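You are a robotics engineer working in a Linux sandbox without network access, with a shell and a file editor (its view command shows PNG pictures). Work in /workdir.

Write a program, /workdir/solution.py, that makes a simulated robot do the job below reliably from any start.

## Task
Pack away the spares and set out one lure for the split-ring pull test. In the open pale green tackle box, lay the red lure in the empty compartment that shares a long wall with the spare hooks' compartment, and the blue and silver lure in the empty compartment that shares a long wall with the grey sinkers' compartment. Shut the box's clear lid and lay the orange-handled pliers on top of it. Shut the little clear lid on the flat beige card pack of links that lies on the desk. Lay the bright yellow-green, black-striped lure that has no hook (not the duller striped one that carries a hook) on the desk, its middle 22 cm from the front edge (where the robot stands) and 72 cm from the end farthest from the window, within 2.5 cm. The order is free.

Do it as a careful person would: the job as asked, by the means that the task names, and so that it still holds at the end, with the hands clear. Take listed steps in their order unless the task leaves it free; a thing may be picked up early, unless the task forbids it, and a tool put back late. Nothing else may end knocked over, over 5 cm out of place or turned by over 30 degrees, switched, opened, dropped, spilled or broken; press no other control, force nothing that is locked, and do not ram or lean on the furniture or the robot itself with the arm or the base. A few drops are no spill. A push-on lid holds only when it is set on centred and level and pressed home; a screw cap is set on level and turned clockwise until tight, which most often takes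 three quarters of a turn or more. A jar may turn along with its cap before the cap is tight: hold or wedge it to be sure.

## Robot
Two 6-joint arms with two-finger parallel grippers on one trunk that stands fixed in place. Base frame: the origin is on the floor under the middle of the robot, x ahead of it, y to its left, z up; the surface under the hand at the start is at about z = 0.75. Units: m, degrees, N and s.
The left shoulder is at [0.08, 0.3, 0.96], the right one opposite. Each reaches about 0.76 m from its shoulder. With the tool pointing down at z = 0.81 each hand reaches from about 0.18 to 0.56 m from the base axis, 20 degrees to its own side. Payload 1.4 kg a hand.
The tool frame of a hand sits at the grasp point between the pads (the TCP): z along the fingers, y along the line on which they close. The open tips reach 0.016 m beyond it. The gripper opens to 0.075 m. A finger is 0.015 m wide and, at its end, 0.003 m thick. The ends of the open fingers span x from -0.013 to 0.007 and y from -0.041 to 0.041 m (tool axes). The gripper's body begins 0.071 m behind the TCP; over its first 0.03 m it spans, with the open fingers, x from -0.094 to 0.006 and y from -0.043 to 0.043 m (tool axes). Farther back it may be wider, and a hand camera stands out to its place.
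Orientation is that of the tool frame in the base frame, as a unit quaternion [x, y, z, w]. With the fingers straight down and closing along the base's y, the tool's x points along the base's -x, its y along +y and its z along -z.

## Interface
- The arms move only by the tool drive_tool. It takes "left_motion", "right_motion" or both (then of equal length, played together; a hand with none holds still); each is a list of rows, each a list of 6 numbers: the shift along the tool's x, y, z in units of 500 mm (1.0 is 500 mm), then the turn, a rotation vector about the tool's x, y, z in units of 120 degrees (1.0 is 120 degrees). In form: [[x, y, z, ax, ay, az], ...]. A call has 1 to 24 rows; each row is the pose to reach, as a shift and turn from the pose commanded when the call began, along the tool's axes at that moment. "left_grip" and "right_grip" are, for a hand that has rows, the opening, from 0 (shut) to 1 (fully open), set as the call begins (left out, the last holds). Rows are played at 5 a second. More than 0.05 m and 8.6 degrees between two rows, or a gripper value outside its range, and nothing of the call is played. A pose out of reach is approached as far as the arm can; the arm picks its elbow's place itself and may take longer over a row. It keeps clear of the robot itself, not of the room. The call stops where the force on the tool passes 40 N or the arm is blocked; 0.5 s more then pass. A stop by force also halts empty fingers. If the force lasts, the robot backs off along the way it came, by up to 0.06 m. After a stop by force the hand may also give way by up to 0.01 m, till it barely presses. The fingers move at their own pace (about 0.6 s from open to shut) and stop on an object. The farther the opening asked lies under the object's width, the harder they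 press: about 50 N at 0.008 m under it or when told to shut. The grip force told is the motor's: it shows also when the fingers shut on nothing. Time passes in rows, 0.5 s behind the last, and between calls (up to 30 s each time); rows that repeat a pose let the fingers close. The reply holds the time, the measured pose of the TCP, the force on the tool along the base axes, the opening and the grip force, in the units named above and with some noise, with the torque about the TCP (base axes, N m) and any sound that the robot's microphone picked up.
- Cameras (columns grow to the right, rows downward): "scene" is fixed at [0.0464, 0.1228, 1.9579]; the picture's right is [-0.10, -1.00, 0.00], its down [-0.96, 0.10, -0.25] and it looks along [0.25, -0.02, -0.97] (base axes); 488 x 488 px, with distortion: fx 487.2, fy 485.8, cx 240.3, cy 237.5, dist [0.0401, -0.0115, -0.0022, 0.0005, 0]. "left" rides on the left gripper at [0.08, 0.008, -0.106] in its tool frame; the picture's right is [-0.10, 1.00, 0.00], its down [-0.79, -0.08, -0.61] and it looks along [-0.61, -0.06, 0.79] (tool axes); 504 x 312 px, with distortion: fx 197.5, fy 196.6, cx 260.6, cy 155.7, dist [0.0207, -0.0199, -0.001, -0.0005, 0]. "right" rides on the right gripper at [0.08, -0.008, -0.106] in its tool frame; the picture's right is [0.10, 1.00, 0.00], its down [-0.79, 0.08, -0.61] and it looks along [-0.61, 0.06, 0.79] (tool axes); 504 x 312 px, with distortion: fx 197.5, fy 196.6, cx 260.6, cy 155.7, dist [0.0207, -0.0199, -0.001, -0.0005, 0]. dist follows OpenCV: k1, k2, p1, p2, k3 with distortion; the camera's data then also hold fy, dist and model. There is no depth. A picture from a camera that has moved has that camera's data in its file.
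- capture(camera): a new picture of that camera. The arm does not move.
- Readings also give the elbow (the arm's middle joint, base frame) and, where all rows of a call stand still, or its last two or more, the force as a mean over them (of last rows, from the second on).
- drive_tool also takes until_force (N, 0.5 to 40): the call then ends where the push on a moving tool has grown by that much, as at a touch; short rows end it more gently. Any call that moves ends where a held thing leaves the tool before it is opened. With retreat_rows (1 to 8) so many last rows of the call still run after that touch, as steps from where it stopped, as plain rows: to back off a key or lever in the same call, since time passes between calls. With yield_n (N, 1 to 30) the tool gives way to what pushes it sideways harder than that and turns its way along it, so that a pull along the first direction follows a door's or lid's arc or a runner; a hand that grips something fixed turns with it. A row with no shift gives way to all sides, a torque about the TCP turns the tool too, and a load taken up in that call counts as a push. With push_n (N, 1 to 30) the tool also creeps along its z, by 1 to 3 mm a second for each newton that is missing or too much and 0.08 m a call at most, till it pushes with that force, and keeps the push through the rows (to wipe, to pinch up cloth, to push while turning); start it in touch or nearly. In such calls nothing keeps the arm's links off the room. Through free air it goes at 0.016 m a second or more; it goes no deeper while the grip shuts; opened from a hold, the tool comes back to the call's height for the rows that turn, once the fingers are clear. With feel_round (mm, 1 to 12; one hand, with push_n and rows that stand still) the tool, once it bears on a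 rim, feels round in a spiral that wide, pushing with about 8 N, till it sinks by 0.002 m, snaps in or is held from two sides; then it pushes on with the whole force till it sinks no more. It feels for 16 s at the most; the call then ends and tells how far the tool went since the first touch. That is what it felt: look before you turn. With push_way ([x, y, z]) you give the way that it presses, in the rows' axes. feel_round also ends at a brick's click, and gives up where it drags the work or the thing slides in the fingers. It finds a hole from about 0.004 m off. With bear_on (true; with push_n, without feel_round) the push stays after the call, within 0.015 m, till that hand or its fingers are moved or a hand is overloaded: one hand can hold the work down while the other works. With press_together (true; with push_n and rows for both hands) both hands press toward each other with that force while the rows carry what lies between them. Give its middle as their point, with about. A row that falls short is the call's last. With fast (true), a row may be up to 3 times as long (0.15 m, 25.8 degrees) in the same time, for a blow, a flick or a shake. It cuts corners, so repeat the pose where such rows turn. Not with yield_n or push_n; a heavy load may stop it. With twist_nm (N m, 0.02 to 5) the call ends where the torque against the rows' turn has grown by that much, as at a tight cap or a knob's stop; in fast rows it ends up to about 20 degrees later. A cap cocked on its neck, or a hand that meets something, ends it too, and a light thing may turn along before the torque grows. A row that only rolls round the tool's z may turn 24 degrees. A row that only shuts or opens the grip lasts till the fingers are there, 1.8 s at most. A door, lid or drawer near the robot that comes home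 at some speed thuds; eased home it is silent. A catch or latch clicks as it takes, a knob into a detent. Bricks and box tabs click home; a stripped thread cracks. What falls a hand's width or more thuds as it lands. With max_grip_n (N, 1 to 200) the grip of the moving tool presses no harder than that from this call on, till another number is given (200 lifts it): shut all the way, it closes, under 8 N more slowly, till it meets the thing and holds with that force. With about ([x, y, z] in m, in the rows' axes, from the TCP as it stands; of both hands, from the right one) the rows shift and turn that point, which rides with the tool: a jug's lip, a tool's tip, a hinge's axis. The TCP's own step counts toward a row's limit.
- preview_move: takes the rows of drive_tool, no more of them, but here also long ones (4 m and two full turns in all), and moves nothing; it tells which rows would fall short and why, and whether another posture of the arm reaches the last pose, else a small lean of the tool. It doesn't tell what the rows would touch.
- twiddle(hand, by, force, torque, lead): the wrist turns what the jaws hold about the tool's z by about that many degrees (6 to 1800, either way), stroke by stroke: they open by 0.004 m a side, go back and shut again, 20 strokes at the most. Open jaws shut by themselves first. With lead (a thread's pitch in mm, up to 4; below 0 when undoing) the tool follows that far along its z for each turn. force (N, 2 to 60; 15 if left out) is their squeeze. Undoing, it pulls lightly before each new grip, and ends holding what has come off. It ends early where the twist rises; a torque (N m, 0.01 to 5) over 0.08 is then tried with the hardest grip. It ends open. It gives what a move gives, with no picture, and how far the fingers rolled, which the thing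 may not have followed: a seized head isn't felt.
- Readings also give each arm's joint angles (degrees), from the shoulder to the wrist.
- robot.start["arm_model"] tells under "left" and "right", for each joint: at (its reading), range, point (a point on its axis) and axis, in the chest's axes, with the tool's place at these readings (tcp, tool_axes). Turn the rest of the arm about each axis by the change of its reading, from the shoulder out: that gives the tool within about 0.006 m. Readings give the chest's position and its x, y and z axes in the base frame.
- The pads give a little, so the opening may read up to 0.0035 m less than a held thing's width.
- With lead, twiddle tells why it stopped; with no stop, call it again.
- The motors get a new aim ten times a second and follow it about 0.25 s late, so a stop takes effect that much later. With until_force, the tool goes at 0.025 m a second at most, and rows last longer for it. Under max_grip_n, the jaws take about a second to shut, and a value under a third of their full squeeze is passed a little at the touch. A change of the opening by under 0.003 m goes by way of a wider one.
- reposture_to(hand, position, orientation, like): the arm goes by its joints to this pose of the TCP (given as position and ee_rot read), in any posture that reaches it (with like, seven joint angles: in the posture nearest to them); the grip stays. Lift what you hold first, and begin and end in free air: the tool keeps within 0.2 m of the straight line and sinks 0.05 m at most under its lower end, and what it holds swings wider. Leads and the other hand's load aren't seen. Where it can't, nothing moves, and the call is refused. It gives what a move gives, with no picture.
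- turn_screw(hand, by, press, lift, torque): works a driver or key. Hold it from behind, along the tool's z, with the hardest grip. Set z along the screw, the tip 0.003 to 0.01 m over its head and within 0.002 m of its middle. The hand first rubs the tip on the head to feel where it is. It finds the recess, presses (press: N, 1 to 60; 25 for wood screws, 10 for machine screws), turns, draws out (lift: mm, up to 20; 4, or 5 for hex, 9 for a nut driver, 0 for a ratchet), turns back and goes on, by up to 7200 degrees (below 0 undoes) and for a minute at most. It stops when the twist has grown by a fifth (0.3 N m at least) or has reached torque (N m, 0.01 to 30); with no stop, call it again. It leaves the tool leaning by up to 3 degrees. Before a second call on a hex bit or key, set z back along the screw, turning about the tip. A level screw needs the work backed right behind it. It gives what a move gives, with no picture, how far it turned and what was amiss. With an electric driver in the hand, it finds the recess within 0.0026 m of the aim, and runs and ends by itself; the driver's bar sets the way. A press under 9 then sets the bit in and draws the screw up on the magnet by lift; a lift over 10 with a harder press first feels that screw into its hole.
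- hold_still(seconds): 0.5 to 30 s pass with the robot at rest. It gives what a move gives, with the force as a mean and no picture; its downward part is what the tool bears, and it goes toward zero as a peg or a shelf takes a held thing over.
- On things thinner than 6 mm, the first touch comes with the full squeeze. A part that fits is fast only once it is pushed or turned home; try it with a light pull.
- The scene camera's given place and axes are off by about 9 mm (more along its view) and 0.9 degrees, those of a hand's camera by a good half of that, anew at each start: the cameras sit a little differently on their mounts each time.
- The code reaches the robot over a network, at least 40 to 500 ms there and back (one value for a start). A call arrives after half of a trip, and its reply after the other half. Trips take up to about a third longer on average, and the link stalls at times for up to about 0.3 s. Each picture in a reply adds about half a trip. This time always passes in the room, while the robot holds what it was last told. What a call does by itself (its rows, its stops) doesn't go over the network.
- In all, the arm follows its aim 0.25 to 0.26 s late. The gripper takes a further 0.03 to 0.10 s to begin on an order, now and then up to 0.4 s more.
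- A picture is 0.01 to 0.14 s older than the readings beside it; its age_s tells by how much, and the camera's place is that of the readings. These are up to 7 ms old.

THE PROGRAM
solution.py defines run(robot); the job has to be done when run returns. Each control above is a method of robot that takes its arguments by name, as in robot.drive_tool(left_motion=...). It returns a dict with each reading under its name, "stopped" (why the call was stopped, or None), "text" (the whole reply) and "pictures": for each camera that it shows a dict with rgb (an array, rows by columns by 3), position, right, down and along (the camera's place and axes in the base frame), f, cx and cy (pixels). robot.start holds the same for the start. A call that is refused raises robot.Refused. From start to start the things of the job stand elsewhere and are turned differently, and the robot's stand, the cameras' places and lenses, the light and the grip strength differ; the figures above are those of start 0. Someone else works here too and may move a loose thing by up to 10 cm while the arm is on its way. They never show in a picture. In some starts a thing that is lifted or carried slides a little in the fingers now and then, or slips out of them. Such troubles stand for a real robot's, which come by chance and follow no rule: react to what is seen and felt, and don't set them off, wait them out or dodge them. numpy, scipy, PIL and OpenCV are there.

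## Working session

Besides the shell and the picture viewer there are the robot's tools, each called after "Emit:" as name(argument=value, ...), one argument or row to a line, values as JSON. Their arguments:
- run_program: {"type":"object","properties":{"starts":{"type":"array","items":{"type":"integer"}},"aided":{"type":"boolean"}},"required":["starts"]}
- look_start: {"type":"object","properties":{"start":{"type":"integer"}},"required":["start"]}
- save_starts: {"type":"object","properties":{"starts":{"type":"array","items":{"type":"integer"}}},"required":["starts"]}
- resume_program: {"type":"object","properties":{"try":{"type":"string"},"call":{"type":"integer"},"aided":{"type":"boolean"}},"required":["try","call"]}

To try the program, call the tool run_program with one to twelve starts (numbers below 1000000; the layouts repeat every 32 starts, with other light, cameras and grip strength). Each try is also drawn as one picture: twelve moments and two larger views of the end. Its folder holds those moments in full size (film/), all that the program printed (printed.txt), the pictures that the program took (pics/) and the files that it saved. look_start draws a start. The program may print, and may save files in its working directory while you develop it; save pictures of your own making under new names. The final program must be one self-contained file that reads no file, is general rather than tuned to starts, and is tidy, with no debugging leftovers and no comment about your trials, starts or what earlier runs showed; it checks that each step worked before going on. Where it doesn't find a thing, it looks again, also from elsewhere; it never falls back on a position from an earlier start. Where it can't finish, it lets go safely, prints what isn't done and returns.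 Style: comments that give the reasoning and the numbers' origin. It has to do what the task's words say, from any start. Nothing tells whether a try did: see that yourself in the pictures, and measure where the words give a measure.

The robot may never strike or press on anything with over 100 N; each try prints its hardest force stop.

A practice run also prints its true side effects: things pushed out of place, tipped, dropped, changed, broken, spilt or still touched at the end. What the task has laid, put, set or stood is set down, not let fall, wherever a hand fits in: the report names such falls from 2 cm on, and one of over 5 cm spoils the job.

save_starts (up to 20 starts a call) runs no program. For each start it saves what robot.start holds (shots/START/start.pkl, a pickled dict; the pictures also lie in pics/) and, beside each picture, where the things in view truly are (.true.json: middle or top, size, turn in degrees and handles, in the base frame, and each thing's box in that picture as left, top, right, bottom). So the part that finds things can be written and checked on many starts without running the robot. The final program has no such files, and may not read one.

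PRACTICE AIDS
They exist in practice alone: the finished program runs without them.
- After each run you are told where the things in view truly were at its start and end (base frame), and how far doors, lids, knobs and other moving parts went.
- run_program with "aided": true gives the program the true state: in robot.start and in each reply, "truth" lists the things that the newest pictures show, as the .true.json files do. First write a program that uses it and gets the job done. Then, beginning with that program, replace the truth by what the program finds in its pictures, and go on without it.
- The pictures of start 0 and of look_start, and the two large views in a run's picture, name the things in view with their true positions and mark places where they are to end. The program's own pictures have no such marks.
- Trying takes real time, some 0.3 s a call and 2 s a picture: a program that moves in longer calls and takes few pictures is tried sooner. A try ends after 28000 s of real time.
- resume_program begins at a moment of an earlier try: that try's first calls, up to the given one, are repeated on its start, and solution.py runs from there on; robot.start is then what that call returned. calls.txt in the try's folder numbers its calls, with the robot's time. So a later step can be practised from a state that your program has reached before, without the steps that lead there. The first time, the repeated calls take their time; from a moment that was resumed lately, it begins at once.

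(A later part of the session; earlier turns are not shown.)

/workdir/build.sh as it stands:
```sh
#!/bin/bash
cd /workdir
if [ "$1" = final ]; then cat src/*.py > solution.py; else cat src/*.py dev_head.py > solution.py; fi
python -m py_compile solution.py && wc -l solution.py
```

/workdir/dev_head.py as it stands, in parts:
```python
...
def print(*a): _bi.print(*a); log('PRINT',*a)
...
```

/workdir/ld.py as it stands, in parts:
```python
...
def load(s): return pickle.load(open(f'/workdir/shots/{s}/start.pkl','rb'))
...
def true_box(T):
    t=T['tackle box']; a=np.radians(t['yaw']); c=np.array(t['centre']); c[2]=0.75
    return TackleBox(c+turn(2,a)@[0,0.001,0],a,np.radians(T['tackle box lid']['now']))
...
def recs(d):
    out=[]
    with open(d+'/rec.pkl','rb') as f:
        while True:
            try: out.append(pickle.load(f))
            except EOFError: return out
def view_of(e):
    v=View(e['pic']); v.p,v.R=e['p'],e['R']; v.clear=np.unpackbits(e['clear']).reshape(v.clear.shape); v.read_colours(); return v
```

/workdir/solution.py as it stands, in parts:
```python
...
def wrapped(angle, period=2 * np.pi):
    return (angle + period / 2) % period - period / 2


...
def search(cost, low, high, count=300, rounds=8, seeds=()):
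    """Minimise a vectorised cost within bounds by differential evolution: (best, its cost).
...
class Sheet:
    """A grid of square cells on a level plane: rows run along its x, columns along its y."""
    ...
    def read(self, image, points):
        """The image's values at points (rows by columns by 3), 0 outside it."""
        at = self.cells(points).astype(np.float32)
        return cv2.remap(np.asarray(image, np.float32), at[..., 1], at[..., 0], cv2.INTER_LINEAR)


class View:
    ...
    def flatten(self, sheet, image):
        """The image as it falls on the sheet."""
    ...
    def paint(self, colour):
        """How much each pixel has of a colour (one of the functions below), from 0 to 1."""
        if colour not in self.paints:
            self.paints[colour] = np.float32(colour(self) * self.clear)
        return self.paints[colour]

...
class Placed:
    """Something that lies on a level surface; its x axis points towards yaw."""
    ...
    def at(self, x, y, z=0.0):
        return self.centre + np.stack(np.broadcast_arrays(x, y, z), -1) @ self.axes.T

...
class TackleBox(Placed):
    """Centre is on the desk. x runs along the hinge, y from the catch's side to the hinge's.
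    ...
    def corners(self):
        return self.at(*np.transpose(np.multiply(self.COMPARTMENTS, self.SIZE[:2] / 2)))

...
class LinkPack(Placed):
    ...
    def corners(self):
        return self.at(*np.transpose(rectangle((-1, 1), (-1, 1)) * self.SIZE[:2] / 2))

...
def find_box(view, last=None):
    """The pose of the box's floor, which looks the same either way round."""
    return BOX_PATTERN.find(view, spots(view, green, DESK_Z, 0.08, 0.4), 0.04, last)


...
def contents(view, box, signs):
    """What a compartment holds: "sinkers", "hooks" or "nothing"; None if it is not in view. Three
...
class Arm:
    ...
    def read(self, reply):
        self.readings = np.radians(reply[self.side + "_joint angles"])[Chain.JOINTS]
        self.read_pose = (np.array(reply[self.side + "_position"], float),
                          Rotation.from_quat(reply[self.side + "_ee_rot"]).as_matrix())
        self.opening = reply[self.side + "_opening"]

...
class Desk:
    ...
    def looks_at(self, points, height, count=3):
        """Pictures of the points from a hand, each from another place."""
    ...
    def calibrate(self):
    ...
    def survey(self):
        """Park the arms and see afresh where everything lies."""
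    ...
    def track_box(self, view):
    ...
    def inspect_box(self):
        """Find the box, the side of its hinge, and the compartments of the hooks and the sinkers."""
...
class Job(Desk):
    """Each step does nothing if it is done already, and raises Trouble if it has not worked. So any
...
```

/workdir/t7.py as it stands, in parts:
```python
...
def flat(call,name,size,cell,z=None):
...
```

Emit:
run_program(
  starts=[56,57,58,59,60,61],
)

```text
start 56: the program ran to its end; ended at 441 s after 130 calls; force stops 0; side effects: none; picture: runs/023_start56/film.png
truly, at the start (base frame, m): red lure middle [0.3, 0.132, 0.756], turned 40.0 degrees; back left tackle box compartment top [0.434, -0.031, 0.753], turned -90.0 degrees; blue lure middle [0.337, -0.237, 0.756], turned 109.0 degrees; back right tackle box compartment top [0.434, -0.129, 0.753], turned -90.0 degrees; tackle box lid middle [0.478, -0.08, 0.858], turned to 95.0 degrees (shut 0.0, open 115.0); link pack lid middle [0.41, 0.347, 0.782], turned to 100.0 degrees (shut 0.0, open 170.0); pliers middle [0.485, 0.218, 0.758], turned 161.0 degrees; tackle box middle [0.399, -0.08, 0.768], turned -90.0 degrees; lime lure middle [0.325, 0.235, 0.756], turned -90.0 degrees; desk front top [0.385, 0.12, 0.75], turned -90.0 degrees; link pack catch middle [0.41, 0.347, 0.801], turned to -0.0 degrees (shut 0.0, open 30.0); small link pack middle [0.4, 0.35, 0.754], turned -90.0 degrees; large sinker middle [0.352, -0.152, 0.765], turned -90.0 degrees; middle sinker middle [0.375, -0.13, 0.764], turned -90.0 degrees; small sinker middle [0.355, -0.105, 0.762], turned -90.0 degrees; tackle box catch middle [0.476, -0.08, 0.931], turned to -0.0 degrees (shut 0.0, open 30.0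)
truly, at the end (base frame, m): red lure middle [0.444, -0.025, 0.759], turned 87.0 degrees; back left tackle box compartment top [0.436, -0.031, 0.753], turned -90.0 degrees; blue lure middle [0.438, -0.138, 0.759], turned -97.0 degrees; tackle box lid middle [0.401, -0.08, 0.788], turned to -0.0 degrees (shut 0.0, open 115.0); link pack lid middle [0.442, 0.347, 0.76], turned to -0.0 degrees (shut 0.0, open 170.0); pliers middle [0.409, -0.075, 0.797], turned 89.0 degrees; tackle box middle [0.4, -0.08, 0.768], turned -90.0 degrees; lime lure middle [0.47, 0.216, 0.756], turned -93.0 degrees; desk front top [0.385, 0.12, 0.75], turned -90.0 degrees; small link pack middle [0.407, 0.351, 0.754], turned -92.0 degrees; small breakaway link middle [0.436, 0.334, 0.753], turned 28.0 degrees
truly, parts that move: tackle box lid turns from 0 (shut) to 115 (open) degrees: 95 at the start, -0 to 115 on the way, -0 at the end; link pack lid turns from 0 (shut) to 170 (open) degrees: 100 at the start, -0 to 100 on the way, -0 at the end; link pack catch turns from 0 (shut) to 30 (open) degrees: -0 at the start, -0 to -0 on the way, -0 at the end; tackle box catch turns from 0 (shut) to 30 (open) degrees: -0 at the start, -0 to -0 on the way, -0 at the end; scale hook turns from -100 (shut) to 100 (open) degrees: -0.1 at the start, -0.1 to -0.1 on the way, -0.1 at the end; battery lid turns from 0 (shut) to 120 (open) degrees: -0 at the start, -0 to -0 on the way, -0 at the end; scale power button slides from 0 (shut) to 2 (open) mm: -0 at the start, -0 to -0 on the way, -0 at the end; scale zero button slides from 0 (shut) to 2 (open) mm: -0 at the start, -0 to -0 on the way, -0 at the end

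start 57: the program ran to its end; ended at 401 s after 126 calls; force stops 0; side effects: none; picture: runs/023_start57/film.png
truly, at the start (base frame, m): red lure middle [0.362, 0.033, 0.756], turned 80.0 degrees; back left tackle box compartment top [0.484, -0.081, 0.753], turned -90.0 degrees; blue lure middle [0.399, -0.345, 0.756], turned -53.0 degrees; back right tackle box compartment top [0.484, -0.179, 0.753], turned -90.0 degrees; tackle box lid middle [0.528, -0.13, 0.858], turned to 95.0 degrees (shut 0.0, open 115.0); link pack lid middle [0.46, 0.297, 0.782], turned to 100.0 degrees (shut 0.0, open 170.0); pliers middle [0.529, 0.145, 0.758], turned 63.0 degrees; tackle box middle [0.449, -0.13, 0.768], turned -90.0 degrees; lime lure middle [0.401, 0.183, 0.756], turned -90.0 degrees; desk front top [0.435, 0.07, 0.75], turned -90.0 degrees; small link pack middle [0.45, 0.3, 0.754], turned -90.0 degrees; large sinker middle [0.402, -0.202, 0.765], turned -90.0 degrees; middle sinker middle [0.425, -0.18, 0.764], turned -90.0 degrees; small sinker middle [0.405, -0.155, 0.762], turned -90.0 degrees; tackle box catch middle [0.526, -0.13, 0.931], turned to -0.0 degrees (shut 0.0, open 30.0); treble hook middle [0.421, -0.095, 0.76], turned -110.0 degrees
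truly, at the end (base frame, m): red lure middle [0.492, -0.074, 0.759], turned 83.0 degrees; back left tackle box compartment top [0.48, -0.083, 0.753], turned -90.0 degrees; blue lure middle [0.488, -0.183, 0.759], turned 90.0 degrees; tackle box lid middle [0.446, -0.132, 0.788], turned to -0.0 degrees (shut 0.0, open 115.0); link pack lid middle [0.492, 0.297, 0.76], turned to -0.0 degrees (shut 0.0, open 170.0); pliers middle [0.432, -0.129, 0.797], turned -73.0 degrees; tackle box middle [0.446, -0.132, 0.768], turned -90.0 degrees; lime lure middle [0.519, 0.17, 0.756], turned 90.0 degrees; desk front top [0.435, 0.07, 0.75], turned -90.0 degrees
truly, parts that move: tackle box lid turns from 0 (shut) to 115 (open) degrees: 95 at the start, -0 to 109.6 on the way, -0 at the end; link pack lid turns from 0 (shut) to 170 (open) degrees: 100 at the start, -0 to 100 on the way, -0 at the end; tackle box catch turns from 0 (shut) to 30 (open) degrees: -0 at the start, -0 to 5 on the way, -0 at the end; scale hook turns from -100 (shut) to 100 (open) degrees: -0.1 at the start, -0.1 to -0.1 on the way, -0.1 at the end; battery lid turns from 0 (shut) to 120 (open) degrees: -0 at the start, -0 to -0 on the way, -0 at the end; scale power button slides from 0 (shut) to 2 (open) mm: -0 at the start, -0 to -0 on the way, -0 at the end; scale zero button slides from 0 (shut) to 2 (open) mm: -0 at the start, -0 to -0 on the way, -0 at the end; load stem slides from -1 (shut) to 6 (open) mm: -0 at the start, -0 to -0 on the way, -0 at the end

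start 58: the program ran to its end; ended at 426 s after 126 calls; force stops 0; side effects: none; picture: runs/023_start58/film.png
truly, at the start (base frame, m): red lure middle [0.368, 0.089, 0.756], turned -78.0 degrees; back left tackle box compartment top [0.489, -0.098, 0.753], turned -91.0 degrees; blue lure middle [0.397, -0.355, 0.756], turned -165.0 degrees; back right tackle box compartment top [0.487, -0.196, 0.753], turned -91.0 degrees; tackle box lid middle [0.532, -0.148, 0.858], turned to 95.0 degrees (shut 0.0, open 115.0); link pack lid middle [0.46, 0.297, 0.782], turned to 100.0 degrees (shut 0.0, open 170.0); pliers middle [0.559, 0.034, 0.758], turned -14.0 degrees; tackle box middle [0.453, -0.146, 0.768], turned -91.0 degrees; lime lure middle [0.376, 0.19, 0.756], turned -90.0 degrees; desk front top [0.435, 0.07, 0.75], turned -90.0 degrees; small link pack middle [0.45, 0.3, 0.754], turned -90.0 degrees; large sinker middle [0.404, -0.217, 0.765], turned -91.0 degrees; middle sinker middle [0.428, -0.195, 0.764], turned -91.0 degrees; small sinker middle [0.408, -0.17, 0.762], turned -91.0 degrees; tackle box catch middle [0.53, -0.148, 0.931], turned to -0.0 degrees (shut 0.0, open 30.0); treble hook middle [0.426, -0.11, 0.76], turned -111.0 degrees
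truly, at the end (base frame, m): red lure middle [0.496, -0.096, 0.759], turned -95.0 degrees; back left tackle box compartment top [0.489, -0.098, 0.753], turned -91.0 degrees; blue lure middle [0.493, -0.205, 0.759], turned -97.0 degrees; back right tackle box compartment top [0.487, -0.196, 0.753], turned -91.0 degrees; tackle box lid middle [0.453, -0.146, 0.788], turned to -0.0 degrees (shut 0.0, open 115.0); link pack lid middle [0.491, 0.297, 0.76], turned to -0.0 degrees (shut 0.0, open 170.0); pliers middle [0.441, -0.138, 0.797], turned -74.0 degrees; tackle box middle [0.453, -0.146, 0.768], turned -91.0 degrees; lime lure middle [0.519, 0.169, 0.756], turned 90.0 degrees; desk front top [0.435, 0.07, 0.75], turned -90.0 degrees; small link pack middle [0.455, 0.3, 0.754], turned -91.0 degrees
truly, parts that move: tackle box lid turns from 0 (shut) to 115 (open) degrees: 95 at the start, -0 to 115 on the way, -0 at the end; link pack lid turns from 0 (shut) to 170 (open) degrees: 100 at the start, -0 to 100 on the way, -0 at the end; tackle box catch turns from 0 (shut) to 30 (open) degrees: -0 at the start, -0 to 7 on the way, -0 at the end; scale hook turns from -100 (shut) to 100 (open) degrees: -0.1 at the start, -0.1 to -0.1 on the way, -0.1 at the end; battery lid turns from 0 (shut) to 120 (open) degrees: -0 at the start, -0 to -0 on the way, -0 at the end; scale power button slides from 0 (shut) to 2 (open) mm: -0 at the start, -0 to -0 on the way, -0 at the end; scale zero button slides from 0 (shut) to 2 (open) mm: -0 at the start, -0 to -0 on the way, -0 at the end; scale unit button slides from 0 (shut) to 2 (open) mm: -0 at the start, -0 to -0 on the way, -0 at the end

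start 59: the program ran to its end; ended at 424 s after 126 calls; force stops 0; side effects: none; picture: runs/023_start59/film.png
truly, at the start (base frame, m): red lure middle [0.359, 0.076, 0.756], turned 11.0 degrees; back left tackle box compartment top [0.388, -0.088, 0.753], turned 3.0 degrees; blue lure middle [0.401, -0.283, 0.756], turned -90.0 degrees; back right tackle box compartment top [0.486, -0.082, 0.753], turned 3.0 degrees; tackle box lid middle [0.435, -0.041, 0.858], turned to 95.0 degrees (shut 0.0, open 115.0); link pack lid middle [0.46, 0.297, 0.782], turned to 100.0 degrees (shut 0.0, open 170.0); pliers middle [0.485, 0.15, 0.758], turned 93.0 degrees; tackle box middle [0.439, -0.12, 0.768], turned 3.0 degrees; lime lure middle [0.375, 0.187, 0.756], turned -90.0 degrees; desk front top [0.435, 0.07, 0.75], turned -90.0 degrees; small link pack middle [0.45, 0.3, 0.754], turned -90.0 degrees; treble hook middle [0.372, -0.161, 0.76], turned 13.0 degrees; treble hook middle [0.405, -0.149, 0.76], turned -17.0 degrees; small sinker middle [0.466, -0.163, 0.762], turned 3.0 degrees; large sinker middle [0.514, -0.163, 0.765], turned 3.0 degrees; middle sinker middle [0.49, -0.141, 0.764], turned 3.0 degrees
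truly, at the end (base frame, m): red lure middle [0.384, -0.084, 0.759], turned 6.0 degrees; back left tackle box compartment top [0.389, -0.091, 0.753], turned 4.0 degrees; blue lure middle [0.491, -0.078, 0.759], turned 6.0 degrees; back right tackle box compartment top [0.487, -0.084, 0.753], turned 4.0 degrees; tackle box lid middle [0.441, -0.122, 0.788], turned to -0.0 degrees (shut 0.0, open 115.0); link pack lid middle [0.491, 0.297, 0.76], turned to -0.0 degrees (shut 0.0, open 170.0); pliers middle [0.432, -0.114, 0.797], turned -159.0 degrees; tackle box middle [0.441, -0.122, 0.768], turned 4.0 degrees; lime lure middle [0.52, 0.171, 0.756], turned -90.0 degrees; desk front top [0.435, 0.07, 0.75], turned -90.0 degrees; laptop charger middle [0.375, 0.89, 0.8], turned -90.0 degrees; small link pack middle [0.455, 0.302, 0.754], turned -91.0 degrees
truly, parts that move: tackle box lid turns from 0 (shut) to 115 (open) degrees: 95 at the start, -0 to 95.9 on the way, -0 at the end; link pack lid turns from 0 (shut) to 170 (open) degrees: 100 at the start, -0 to 100 on the way, -0 at the end; tackle box catch turns from 0 (shut) to 30 (open) degrees: -0 at the start, -0 to 6.7 on the way, -0 at the end; scale hook turns from -100 (shut) to 100 (open) degrees: -0.1 at the start, -0.1 to -0.1 on the way, -0.1 at the end; battery lid turns from 0 (shut) to 120 (open) degrees: -0 at the start, -0 to -0 on the way, -0 at the end; scale power button slides from 0 (shut) to 2 (open) mm: -0 at the start, -0 to -0 on the way, -0 at the end; scale zero button slides from 0 (shut) to 2 (open) mm: -0 at the start, -0 to -0 on the way, -0 at the end; link pack catch turns from 0 (shut) to 30 (open) degrees: -0 at the start, -0 to -0 on the way, -0 at the end

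start 60: the program ran to its end; ended at 426 s after 126 calls; force stops 0; side effects: none; picture: runs/023_start60/film.png
truly, at the start (base frame, m): red lure middle [0.406, 0.043, 0.756], turned -74.0 degrees; back left tackle box compartment top [0.534, -0.081, 0.753], turned -90.0 degrees; blue lure middle [0.435, -0.322, 0.756], turned 103.0 degrees; back right tackle box compartment top [0.534, -0.179, 0.753], turned -90.0 degrees; tackle box lid middle [0.578, -0.13, 0.858], turned to 95.0 degrees (shut 0.0, open 115.0); link pack lid middle [0.51, 0.297, 0.782], turned to 100.0 degrees (shut 0.0, open 170.0); pliers middle [0.581, 0.068, 0.758], turned 171.0 degrees; tackle box middle [0.499, -0.13, 0.768], turned -90.0 degrees; lime lure middle [0.447, 0.205, 0.756], turned -90.0 degrees; desk front top [0.485, 0.07, 0.75], turned -90.0 degrees; large sinker middle [0.452, -0.202, 0.765], turned -90.0 degrees; small link pack middle [0.5, 0.3, 0.754], turned -90.0 degrees; middle sinker middle [0.475, -0.18, 0.764], turned -90.0 degrees; small sinker middle [0.455, -0.155, 0.762], turned -90.0 degrees; treble hook middle [0.471, -0.095, 0.76], turned -110.0 degrees; tackle box catch middle [0.576, -0.13, 0.931], turned to -0.0 degrees (shut 0.0, open 30.0)
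truly, at the end (base frame, m): red lure middle [0.544, -0.07, 0.759], turned -86.0 degrees; back left tackle box compartment top [0.535, -0.081, 0.753], turned -90.0 degrees; blue lure middle [0.541, -0.181, 0.759], turned 102.0 degrees; back right tackle box compartment top [0.535, -0.179, 0.753], turned -90.0 degrees; tackle box lid middle [0.5, -0.13, 0.788], turned to -0.0 degrees (shut 0.0, open 115.0); link pack lid middle [0.542, 0.297, 0.76], turned to -0.0 degrees (shut 0.0, open 170.0); pliers middle [0.497, -0.112, 0.797], turned 114.0 degrees; tackle box middle [0.5, -0.13, 0.768], turned -90.0 degrees; lime lure middle [0.572, 0.173, 0.756], turned 92.0 degrees; desk front top [0.485, 0.07, 0.75], turned -90.0 degrees; laptop charger middle [0.425, 0.89, 0.8], turned -90.0 degrees
truly, parts that move: tackle box lid turns from 0 (shut) to 115 (open) degrees: 95 at the start, -0 to 109.5 on the way, -0 at the end; link pack lid turns from 0 (shut) to 170 (open) degrees: 100 at the start, -0 to 100 on the way, -0 at the end; tackle box catch turns from 0 (shut) to 30 (open) degrees: -0 at the start, -0 to 4.7 on the way, -0 at the end; scale hook turns from -100 (shut) to 100 (open) degrees: -0.1 at the start, -0.1 to 0 on the way, 0 at the end; battery lid turns from 0 (shut) to 120 (open) degrees: -0 at the start, -0 to -0 on the way, -0 at the end; scale zero button slides from 0 (shut) to 2 (open) mm: -0 at the start, -0 to -0 on the way, -0 at the end; scale power button slides from 0 (shut) to 2 (open) mm: -0 at the start, -0 to -0 on the way, -0 at the end; battery lid catch turns from 0 (shut) to 30 (open) degrees: -0 at the start, -0 to -0 on the way, -0 at the end

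start 61: the program ran to its end; ended at 550 s after 148 calls; force stops 0; side effects: none; picture: runs/023_start61/film.png
truly, at the start (base frame, m): red lure middle [0.378, 0.095, 0.756], turned 2.0 degrees; back left tackle box compartment top [0.398, -0.062, 0.753], turned 13.0 degrees; blue lure middle [0.391, -0.347, 0.756], turned -165.0 degrees; back right tackle box compartment top [0.493, -0.04, 0.753], turned 13.0 degrees; tackle box lid middle [0.436, -0.008, 0.858], turned to 95.0 degrees (shut 0.0, open 115.0); link pack lid middle [0.46, 0.297, 0.782], turned to 100.0 degrees (shut 0.0, open 170.0); pliers middle [0.488, 0.144, 0.758], turned 74.0 degrees; tackle box middle [0.453, -0.085, 0.768], turned 13.0 degrees; lime lure middle [0.4, 0.193, 0.756], turned -90.0 degrees; desk front top [0.435, 0.07, 0.75], turned -90.0 degrees; small link pack middle [0.45, 0.3, 0.754], turned -90.0 degrees; treble hook middle [0.393, -0.136, 0.76], turned 23.0 degrees; treble hook middle [0.425, -0.12, 0.76], turned -7.0 degrees; small sinker middle [0.487, -0.122, 0.762], turned 13.0 degrees; large sinker middle [0.534, -0.115, 0.765], turned 13.0 degrees; middle sinker middle [0.507, -0.097, 0.764], turned 13.0 degrees
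truly, at the end (base frame, m): red lure middle [0.397, -0.055, 0.759], turned 22.0 degrees; back left tackle box compartment top [0.398, -0.062, 0.753], turned 13.0 degrees; blue lure middle [0.49, -0.031, 0.759], turned -168.0 degrees; back right tackle box compartment top [0.494, -0.041, 0.753], turned 13.0 degrees; tackle box lid middle [0.453, -0.085, 0.788], turned to -0.0 degrees (shut 0.0, open 115.0); link pack lid middle [0.494, 0.297, 0.76], turned to -0.0 degrees (shut 0.0, open 170.0); pliers middle [0.456, -0.096, 0.797], turned 24.0 degrees; tackle box middle [0.453, -0.085, 0.768], turned 13.0 degrees; lime lure middle [0.519, 0.166, 0.756], turned -89.0 degrees; desk front top [0.435, 0.07, 0.75], turned -90.0 degrees
truly, parts that move: tackle box lid turns from 0 (shut) to 115 (open) degrees: 95 at the start, -0 to 95.2 on the way, -0 at the end; link pack lid turns from 0 (shut) to 170 (open) degrees: 100 at the start, -0 to 100 on the way, -0 at the end; tackle box catch turns from 0 (shut) to 30 (open) degrees: -0 at the start, -0 to 6.3 on the way, -0 at the end; scale hook turns from -100 (shut) to 100 (open) degrees: -0.1 at the start, -0.1 to -0.1 on the way, -0.1 at the end; battery lid turns from 0 (shut) to 120 (open) degrees: -0 at the start, -0 to -0 on the way, -0 at the end; link pack catch turns from 0 (shut) to 30 (open) degrees: -0 at the start, -0 to -0 on the way, -0 at the end; scale unit button slides from 0 (shut) to 2 (open) mm: -0 at the start, -0 to -0 on the way, -0 at the end; scale zero button slides from 0 (shut) to 2 (open) mm: -0 at the start, -0 to -0 on the way, -0 at the end
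Trouble: cannot make out the box's hinge and what it holds.
```

```bash
cd /workdir && s=61; ls runs/023_start$s/pics/*.png | xargs -n1 basename | sed 's/.png//' | sed -n 12,28p | tr '\n' ' '; python - <<'EOF'
from PIL import Image
import glob
fs=sorted(glob.glob('/workdir/runs/023_start61/pics/*.png'))[12:24]
W=Image.new('RGB',(1512,936))
for i,f in enumerate(fs[:9]):
    im=Image.open(f)
    if 'scene' in f: im=im.resize((312,312))
    W.paste(im,(504*(i%3),312*(i//3)))
W.save('v/a.png')
EOF
```

```text
031_right 034_scene 038_right 041_right 044_right 048_right 051_right 054_scene 057_right 059_right 062_right 066_right 068_right 071_right 073_right 082_right 089_right 
```

View /workdir/v/a.png

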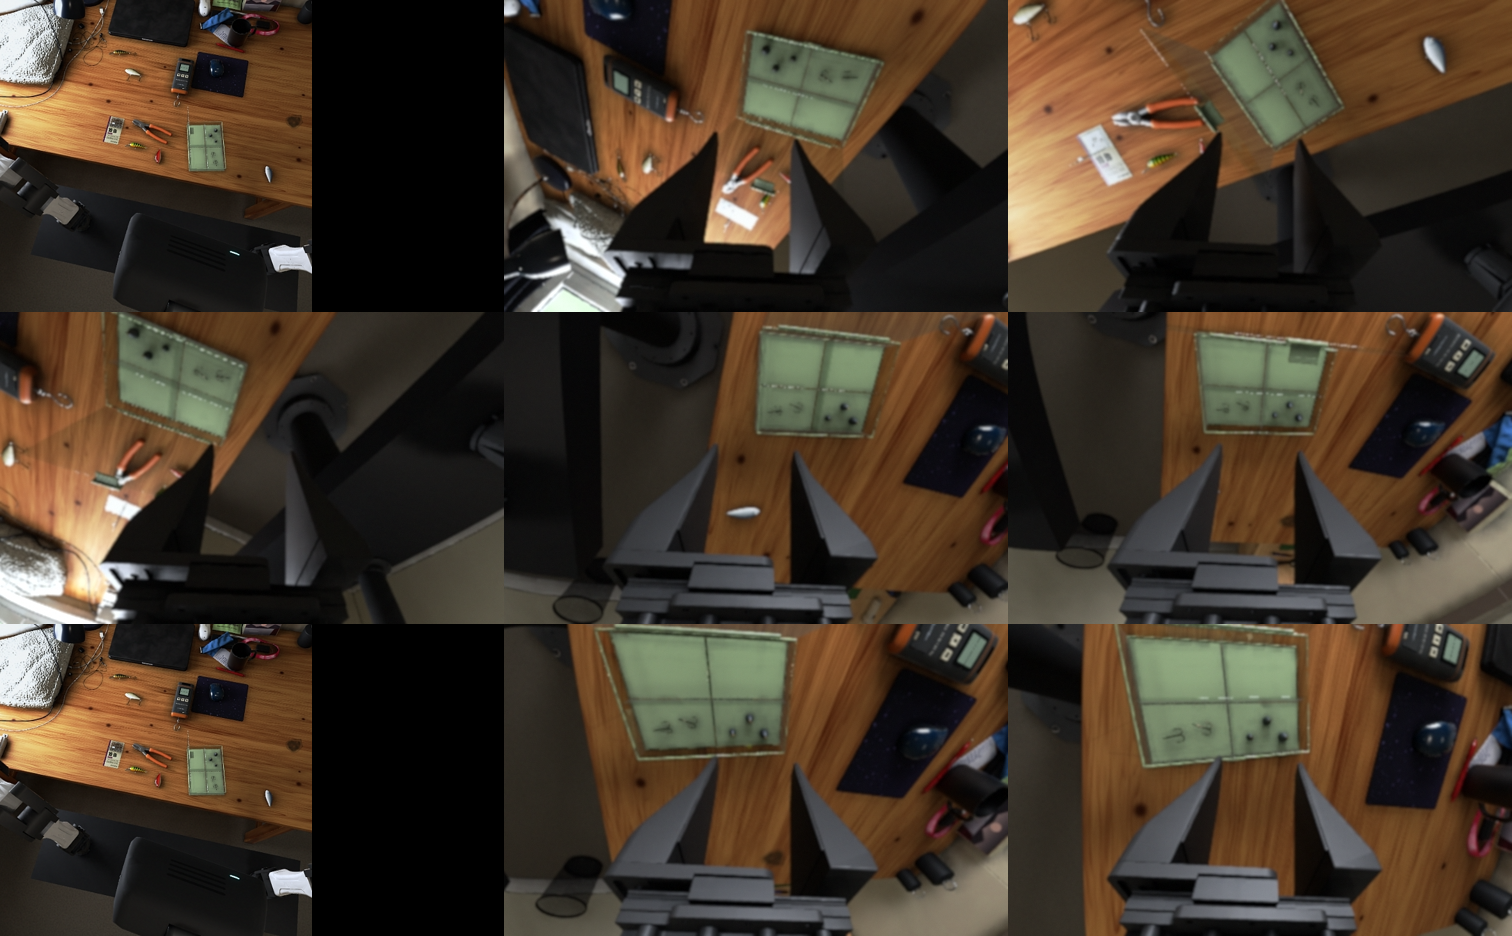

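```bash
cd /workdir && cp solution.py final_023.py && ./build.sh && cat >> solution.py <<'EOF'
def _only(robot):
    job=Job(robot); job.calibrate(); job.survey()
    try: job.inspect_box()
    except Trouble as t: print(t)
    if job.box is not None:
        for view in job.looks_at(job.box.corners(),0.26,2): job.track_box(view)
_run=_only
EOF
grep -n "def contents" -A16 src/40_finding.py | head -5
```

```text
2199 solution.py
189:def contents(view, box, signs):
190-    """What a compartment holds: "sinkers", "hooks" or "nothing"; None if it is not in view. Three
191-    sinkers darken some 300 square millimetres of the floor with blots wider than 6 mm, two hooks
192-    some 150 with thinner lines, and shadows 20 at most."""
193-    sheet = Sheet(box.compartment(signs), TackleBox.COMPARTMENT - 0.008, 0.001, box.yaw)
```

Emit:
run_program(
  starts=[61],
  aided=true,
)

```text
start 61: the program ran to its end; ended at 151 s after 40 calls; force stops 0; side effects: none; picture: runs/024_start61/film.png
truly, at the start (base frame, m): red lure middle [0.378, 0.095, 0.756], turned 2.0 degrees; back left tackle box compartment top [0.398, -0.062, 0.753], turned 13.0 degrees; blue lure middle [0.391, -0.347, 0.756], turned -165.0 degrees; back right tackle box compartment top [0.493, -0.04, 0.753], turned 13.0 degrees; tackle box lid middle [0.436, -0.008, 0.858], turned to 95.0 degrees (shut 0.0, open 115.0); link pack lid middle [0.46, 0.297, 0.782], turned to 100.0 degrees (shut 0.0, open 170.0); pliers middle [0.488, 0.144, 0.758], turned 74.0 degrees; tackle box middle [0.453, -0.085, 0.768], turned 13.0 degrees; lime lure middle [0.4, 0.193, 0.756], turned -90.0 degrees; desk front top [0.435, 0.07, 0.75], turned -90.0 degrees; small link pack middle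 [0.45, 0.3, 0.754], turned -90.0 degrees; treble hook middle [0.393, -0.136, 0.76], turned 23.0 degrees; treble hook middle [0.425, -0.12, 0.76], turned -7.0 degrees; small sinker middle [0.487, -0.122, 0.762], turned 13.0 degrees; large sinker middle [0.534, -0.115, 0.765], turned 13.0 degrees; middle sinker middle [0.507, -0.097, 0.764], turned 13.0 degrees
truly, at the end (base frame, m): red lure middle [0.378, 0.095, 0.756], turned 2.0 degrees; back left tackle box compartment top [0.398, -0.062, 0.753], turned 13.0 degrees; blue lure middle [0.391, -0.347, 0.756], turned -165.0 degrees; back right tackle box compartment top [0.493, -0.04, 0.753], turned 13.0 degrees; tackle box lid middle [0.436, -0.008, 0.858], turned to 95.0 degrees (shut 0.0, open 115.0); link pack lid middle [0.46, 0.297, 0.782], turned to 100.0 degrees (shut 0.0, open 170.0); pliers middle [0.488, 0.144, 0.758], turned 74.0 degrees; tackle box middle [0.453, -0.085, 0.768], turned 13.0 degrees; lime lure middle [0.4, 0.193, 0.756], turned -90.0 degrees; desk front top [0.435, 0.07, 0.75], turned -90.0 degrees; tackle box catch middle [0.436, -0.01, 0.931], turned to -0.0 degrees (shut 0.0, open 30.0); middle sinker middle [0.507, -0.097, 0.764], turned 13.0 degrees; large sinker middle [0.534, -0.115, 0.765], turned 13.0 degrees; scale hook middle [0.631, 0.067, 0.757], turned to -0.1 degrees (shut -100.0, open 100.0); load stem middle [0.668, 0.066, 0.764], slid to -0.0 (shut -0.001, open 0.006); battery lid middle [0.7, 0.066, 0.778], turned to -0.0 degrees (shut 0.0, open 120.0)
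truly, parts that move: tackle box lid turns from 0 (shut) to 115 (open) degrees: 95 at the start, 95 to 95 on the way, 95 at the end; link pack lid turns from 0 (shut) to 170 (open) degrees: 100 at the start, 100 to 100 on the way, 100 at the end; tackle box catch turns from 0 (shut) to 30 (open) degrees: -0 at the start, -0 to -0 on the way, -0 at the end; scale hook turns from -100 (shut) to 100 (open) degrees: -0.1 at the start, -0.1 to -0.1 on the way, -0.1 at the end; battery lid turns from 0 (shut) to 120 (open) degrees: -0 at the start, -0 to -0 on the way, -0 at the end; link pack catch turns from 0 (shut) to 30 (open) degrees: -0 at the start, -0 to -0 on the way, -0 at the end; scale unit button slides from 0 (shut) to 2 (open) mm: -0 at the start, -0 to -0 on the way, -0 at the end; load stem slides from -1 (shut) to 6 (open) mm: -0 at the start, -0 to -0 on the way, -0 at the end
cannot make out the box's hinge and what it holds
```

```bash
cd /workdir && cp final_023.py solution.py && cat > t23.py <<'EOF'
from ld import *
import re
out=[]
for d in sorted(glob.glob('runs/0[12][0-9]_start*')):
    if not os.path.exists(d+'/rec.pkl'): continue
    m=re.search(r'c(\d+) .*held',open(d+'/log.txt').read()); upto=int(m[1]) if m else 999
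    es=recs(d); sc=[i for i,e in enumerate(es) if e['side']=='scene']
    if len(sc)<2: continue
    T={}
    for e in es:
        for t in e['truth'] or []: T.setdefault(t['name'],t)
    tb=true_box(T); v0=view_of(es[sc[1]]); fl=find_box(v0,tb)
    for e in es[sc[1]+1:]:
        if e['call']>upto: break
        if e['side']=='scene': continue
        out.append((d,e,fl.centre,tb.yaw+wrapped(fl.yaw-tb.yaw,np.pi),tb.lid.angle))
pickle.dump(out,open('v/contents.pkl','wb')); print(len(out))
EOF
OMP_NUM_THREADS=1 python t23.py; cat > t24.py <<'EOF'
from ld import *
from PIL import Image
D=pickle.load(open('v/contents.pkl','rb'))
rows=[]
for d,e,c,yaw,ang in D:
    for sig in (0,0.8,1.4):
        if sig and 'start61' in d: continue
        e2=dict(e); e2['pic']=dict(e['pic']); 
        if sig: e2['pic']['rgb']=cv2.GaussianBlur(e['pic']['rgb'],(0,0),sig)
        v=view_of(e2); fl=find_box(v,Placed(c,yaw))
        if fl is None: continue
        box=TackleBox(fl.centre,yaw+wrapped(fl.yaw-yaw,np.pi),ang)
        sh=Sheet(box.at(0,0,box.FLOOR),(0.21,0.15),0.001,box.yaw)
        rows.append((d,e['call'],sig,v.flatten(sh,v.grey),v.flatten(sh,v.paint(anything)),v.flatten(sh,v.rgb),[contents(v,box,s) for s in box.COMPARTMENTS],v.p,box))
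pickle.dump([r[:8]+((r[8].centre,r[8].yaw,r[8].lid.angle),) for r in rows],open('v/flat.pkl','wb'))
import collections
for sig in (0,0.8,1.4): print(sig,collections.Counter(tuple(r[6]) for r in rows if r[2]==sig and 'start61' not in r[0]))
print([r[6] for r in rows if 'start61' in r[0]])
ims=[r[5] for r in rows if 'start61' in r[0]]+[r[5] for r in rows if r[2]==0][:13]
ims=(ims+[ims[0]*0]*20)[:20]
Image.fromarray(np.vstack([np.hstack(ims[:10]),np.hstack(ims[10:])])).save('v/a.png')
EOF
OMP_NUM_THREADS=1 python t24.py
```

```text
61
0 Counter({('hooks', 'sinkers', 'nothing', 'nothing'): 40, ('nothing', 'sinkers', 'nothing', 'nothing'): 7, ('hooks', 'hooks', 'nothing', 'nothing'): 4, ('hooks', 'sinkers', 'nothing', None): 1, ('hooks', 'sinkers', None, 'nothing'): 1, ('nothing', 'sinkers', None, 'nothing'): 1})
0.8 Counter({('hooks', 'sinkers', 'nothing', 'nothing'): 28, ('nothing', 'sinkers', 'nothing', 'nothing'): 19, ('nothing', 'hooks', 'nothing', 'nothing'): 2, ('hooks', 'hooks', 'nothing', 'nothing'): 2, ('nothing', 'sinkers', None, 'nothing'): 2, ('hooks', 'sinkers', 'nothing', None): 1})
1.4 Counter({('nothing', 'sinkers', 'nothing', 'nothing'): 43, ('nothing', 'nothing', 'nothing', 'nothing'): 5, ('hooks', 'sinkers', 'nothing', 'nothing'): 3, ('nothing', 'sinkers', None, 'nothing'): 2, ('nothing', 'sinkers', 'nothing', None): 1})
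[['nothing', 'sinkers', 'nothing', 'nothing'], ['nothing', 'sinkers', 'nothing', 'nothing'], ['nothing', 'sinkers', 'nothing', 'nothing'], ['nothing', 'sinkers', 'nothing', 'nothing'], ['nothing', 'sinkers', 'nothing', 'nothing'], ['hooks', 'sinkers', 'nothing', 'nothing'], ['nothing', 'sinkers', 'nothing', 'nothing']]
```

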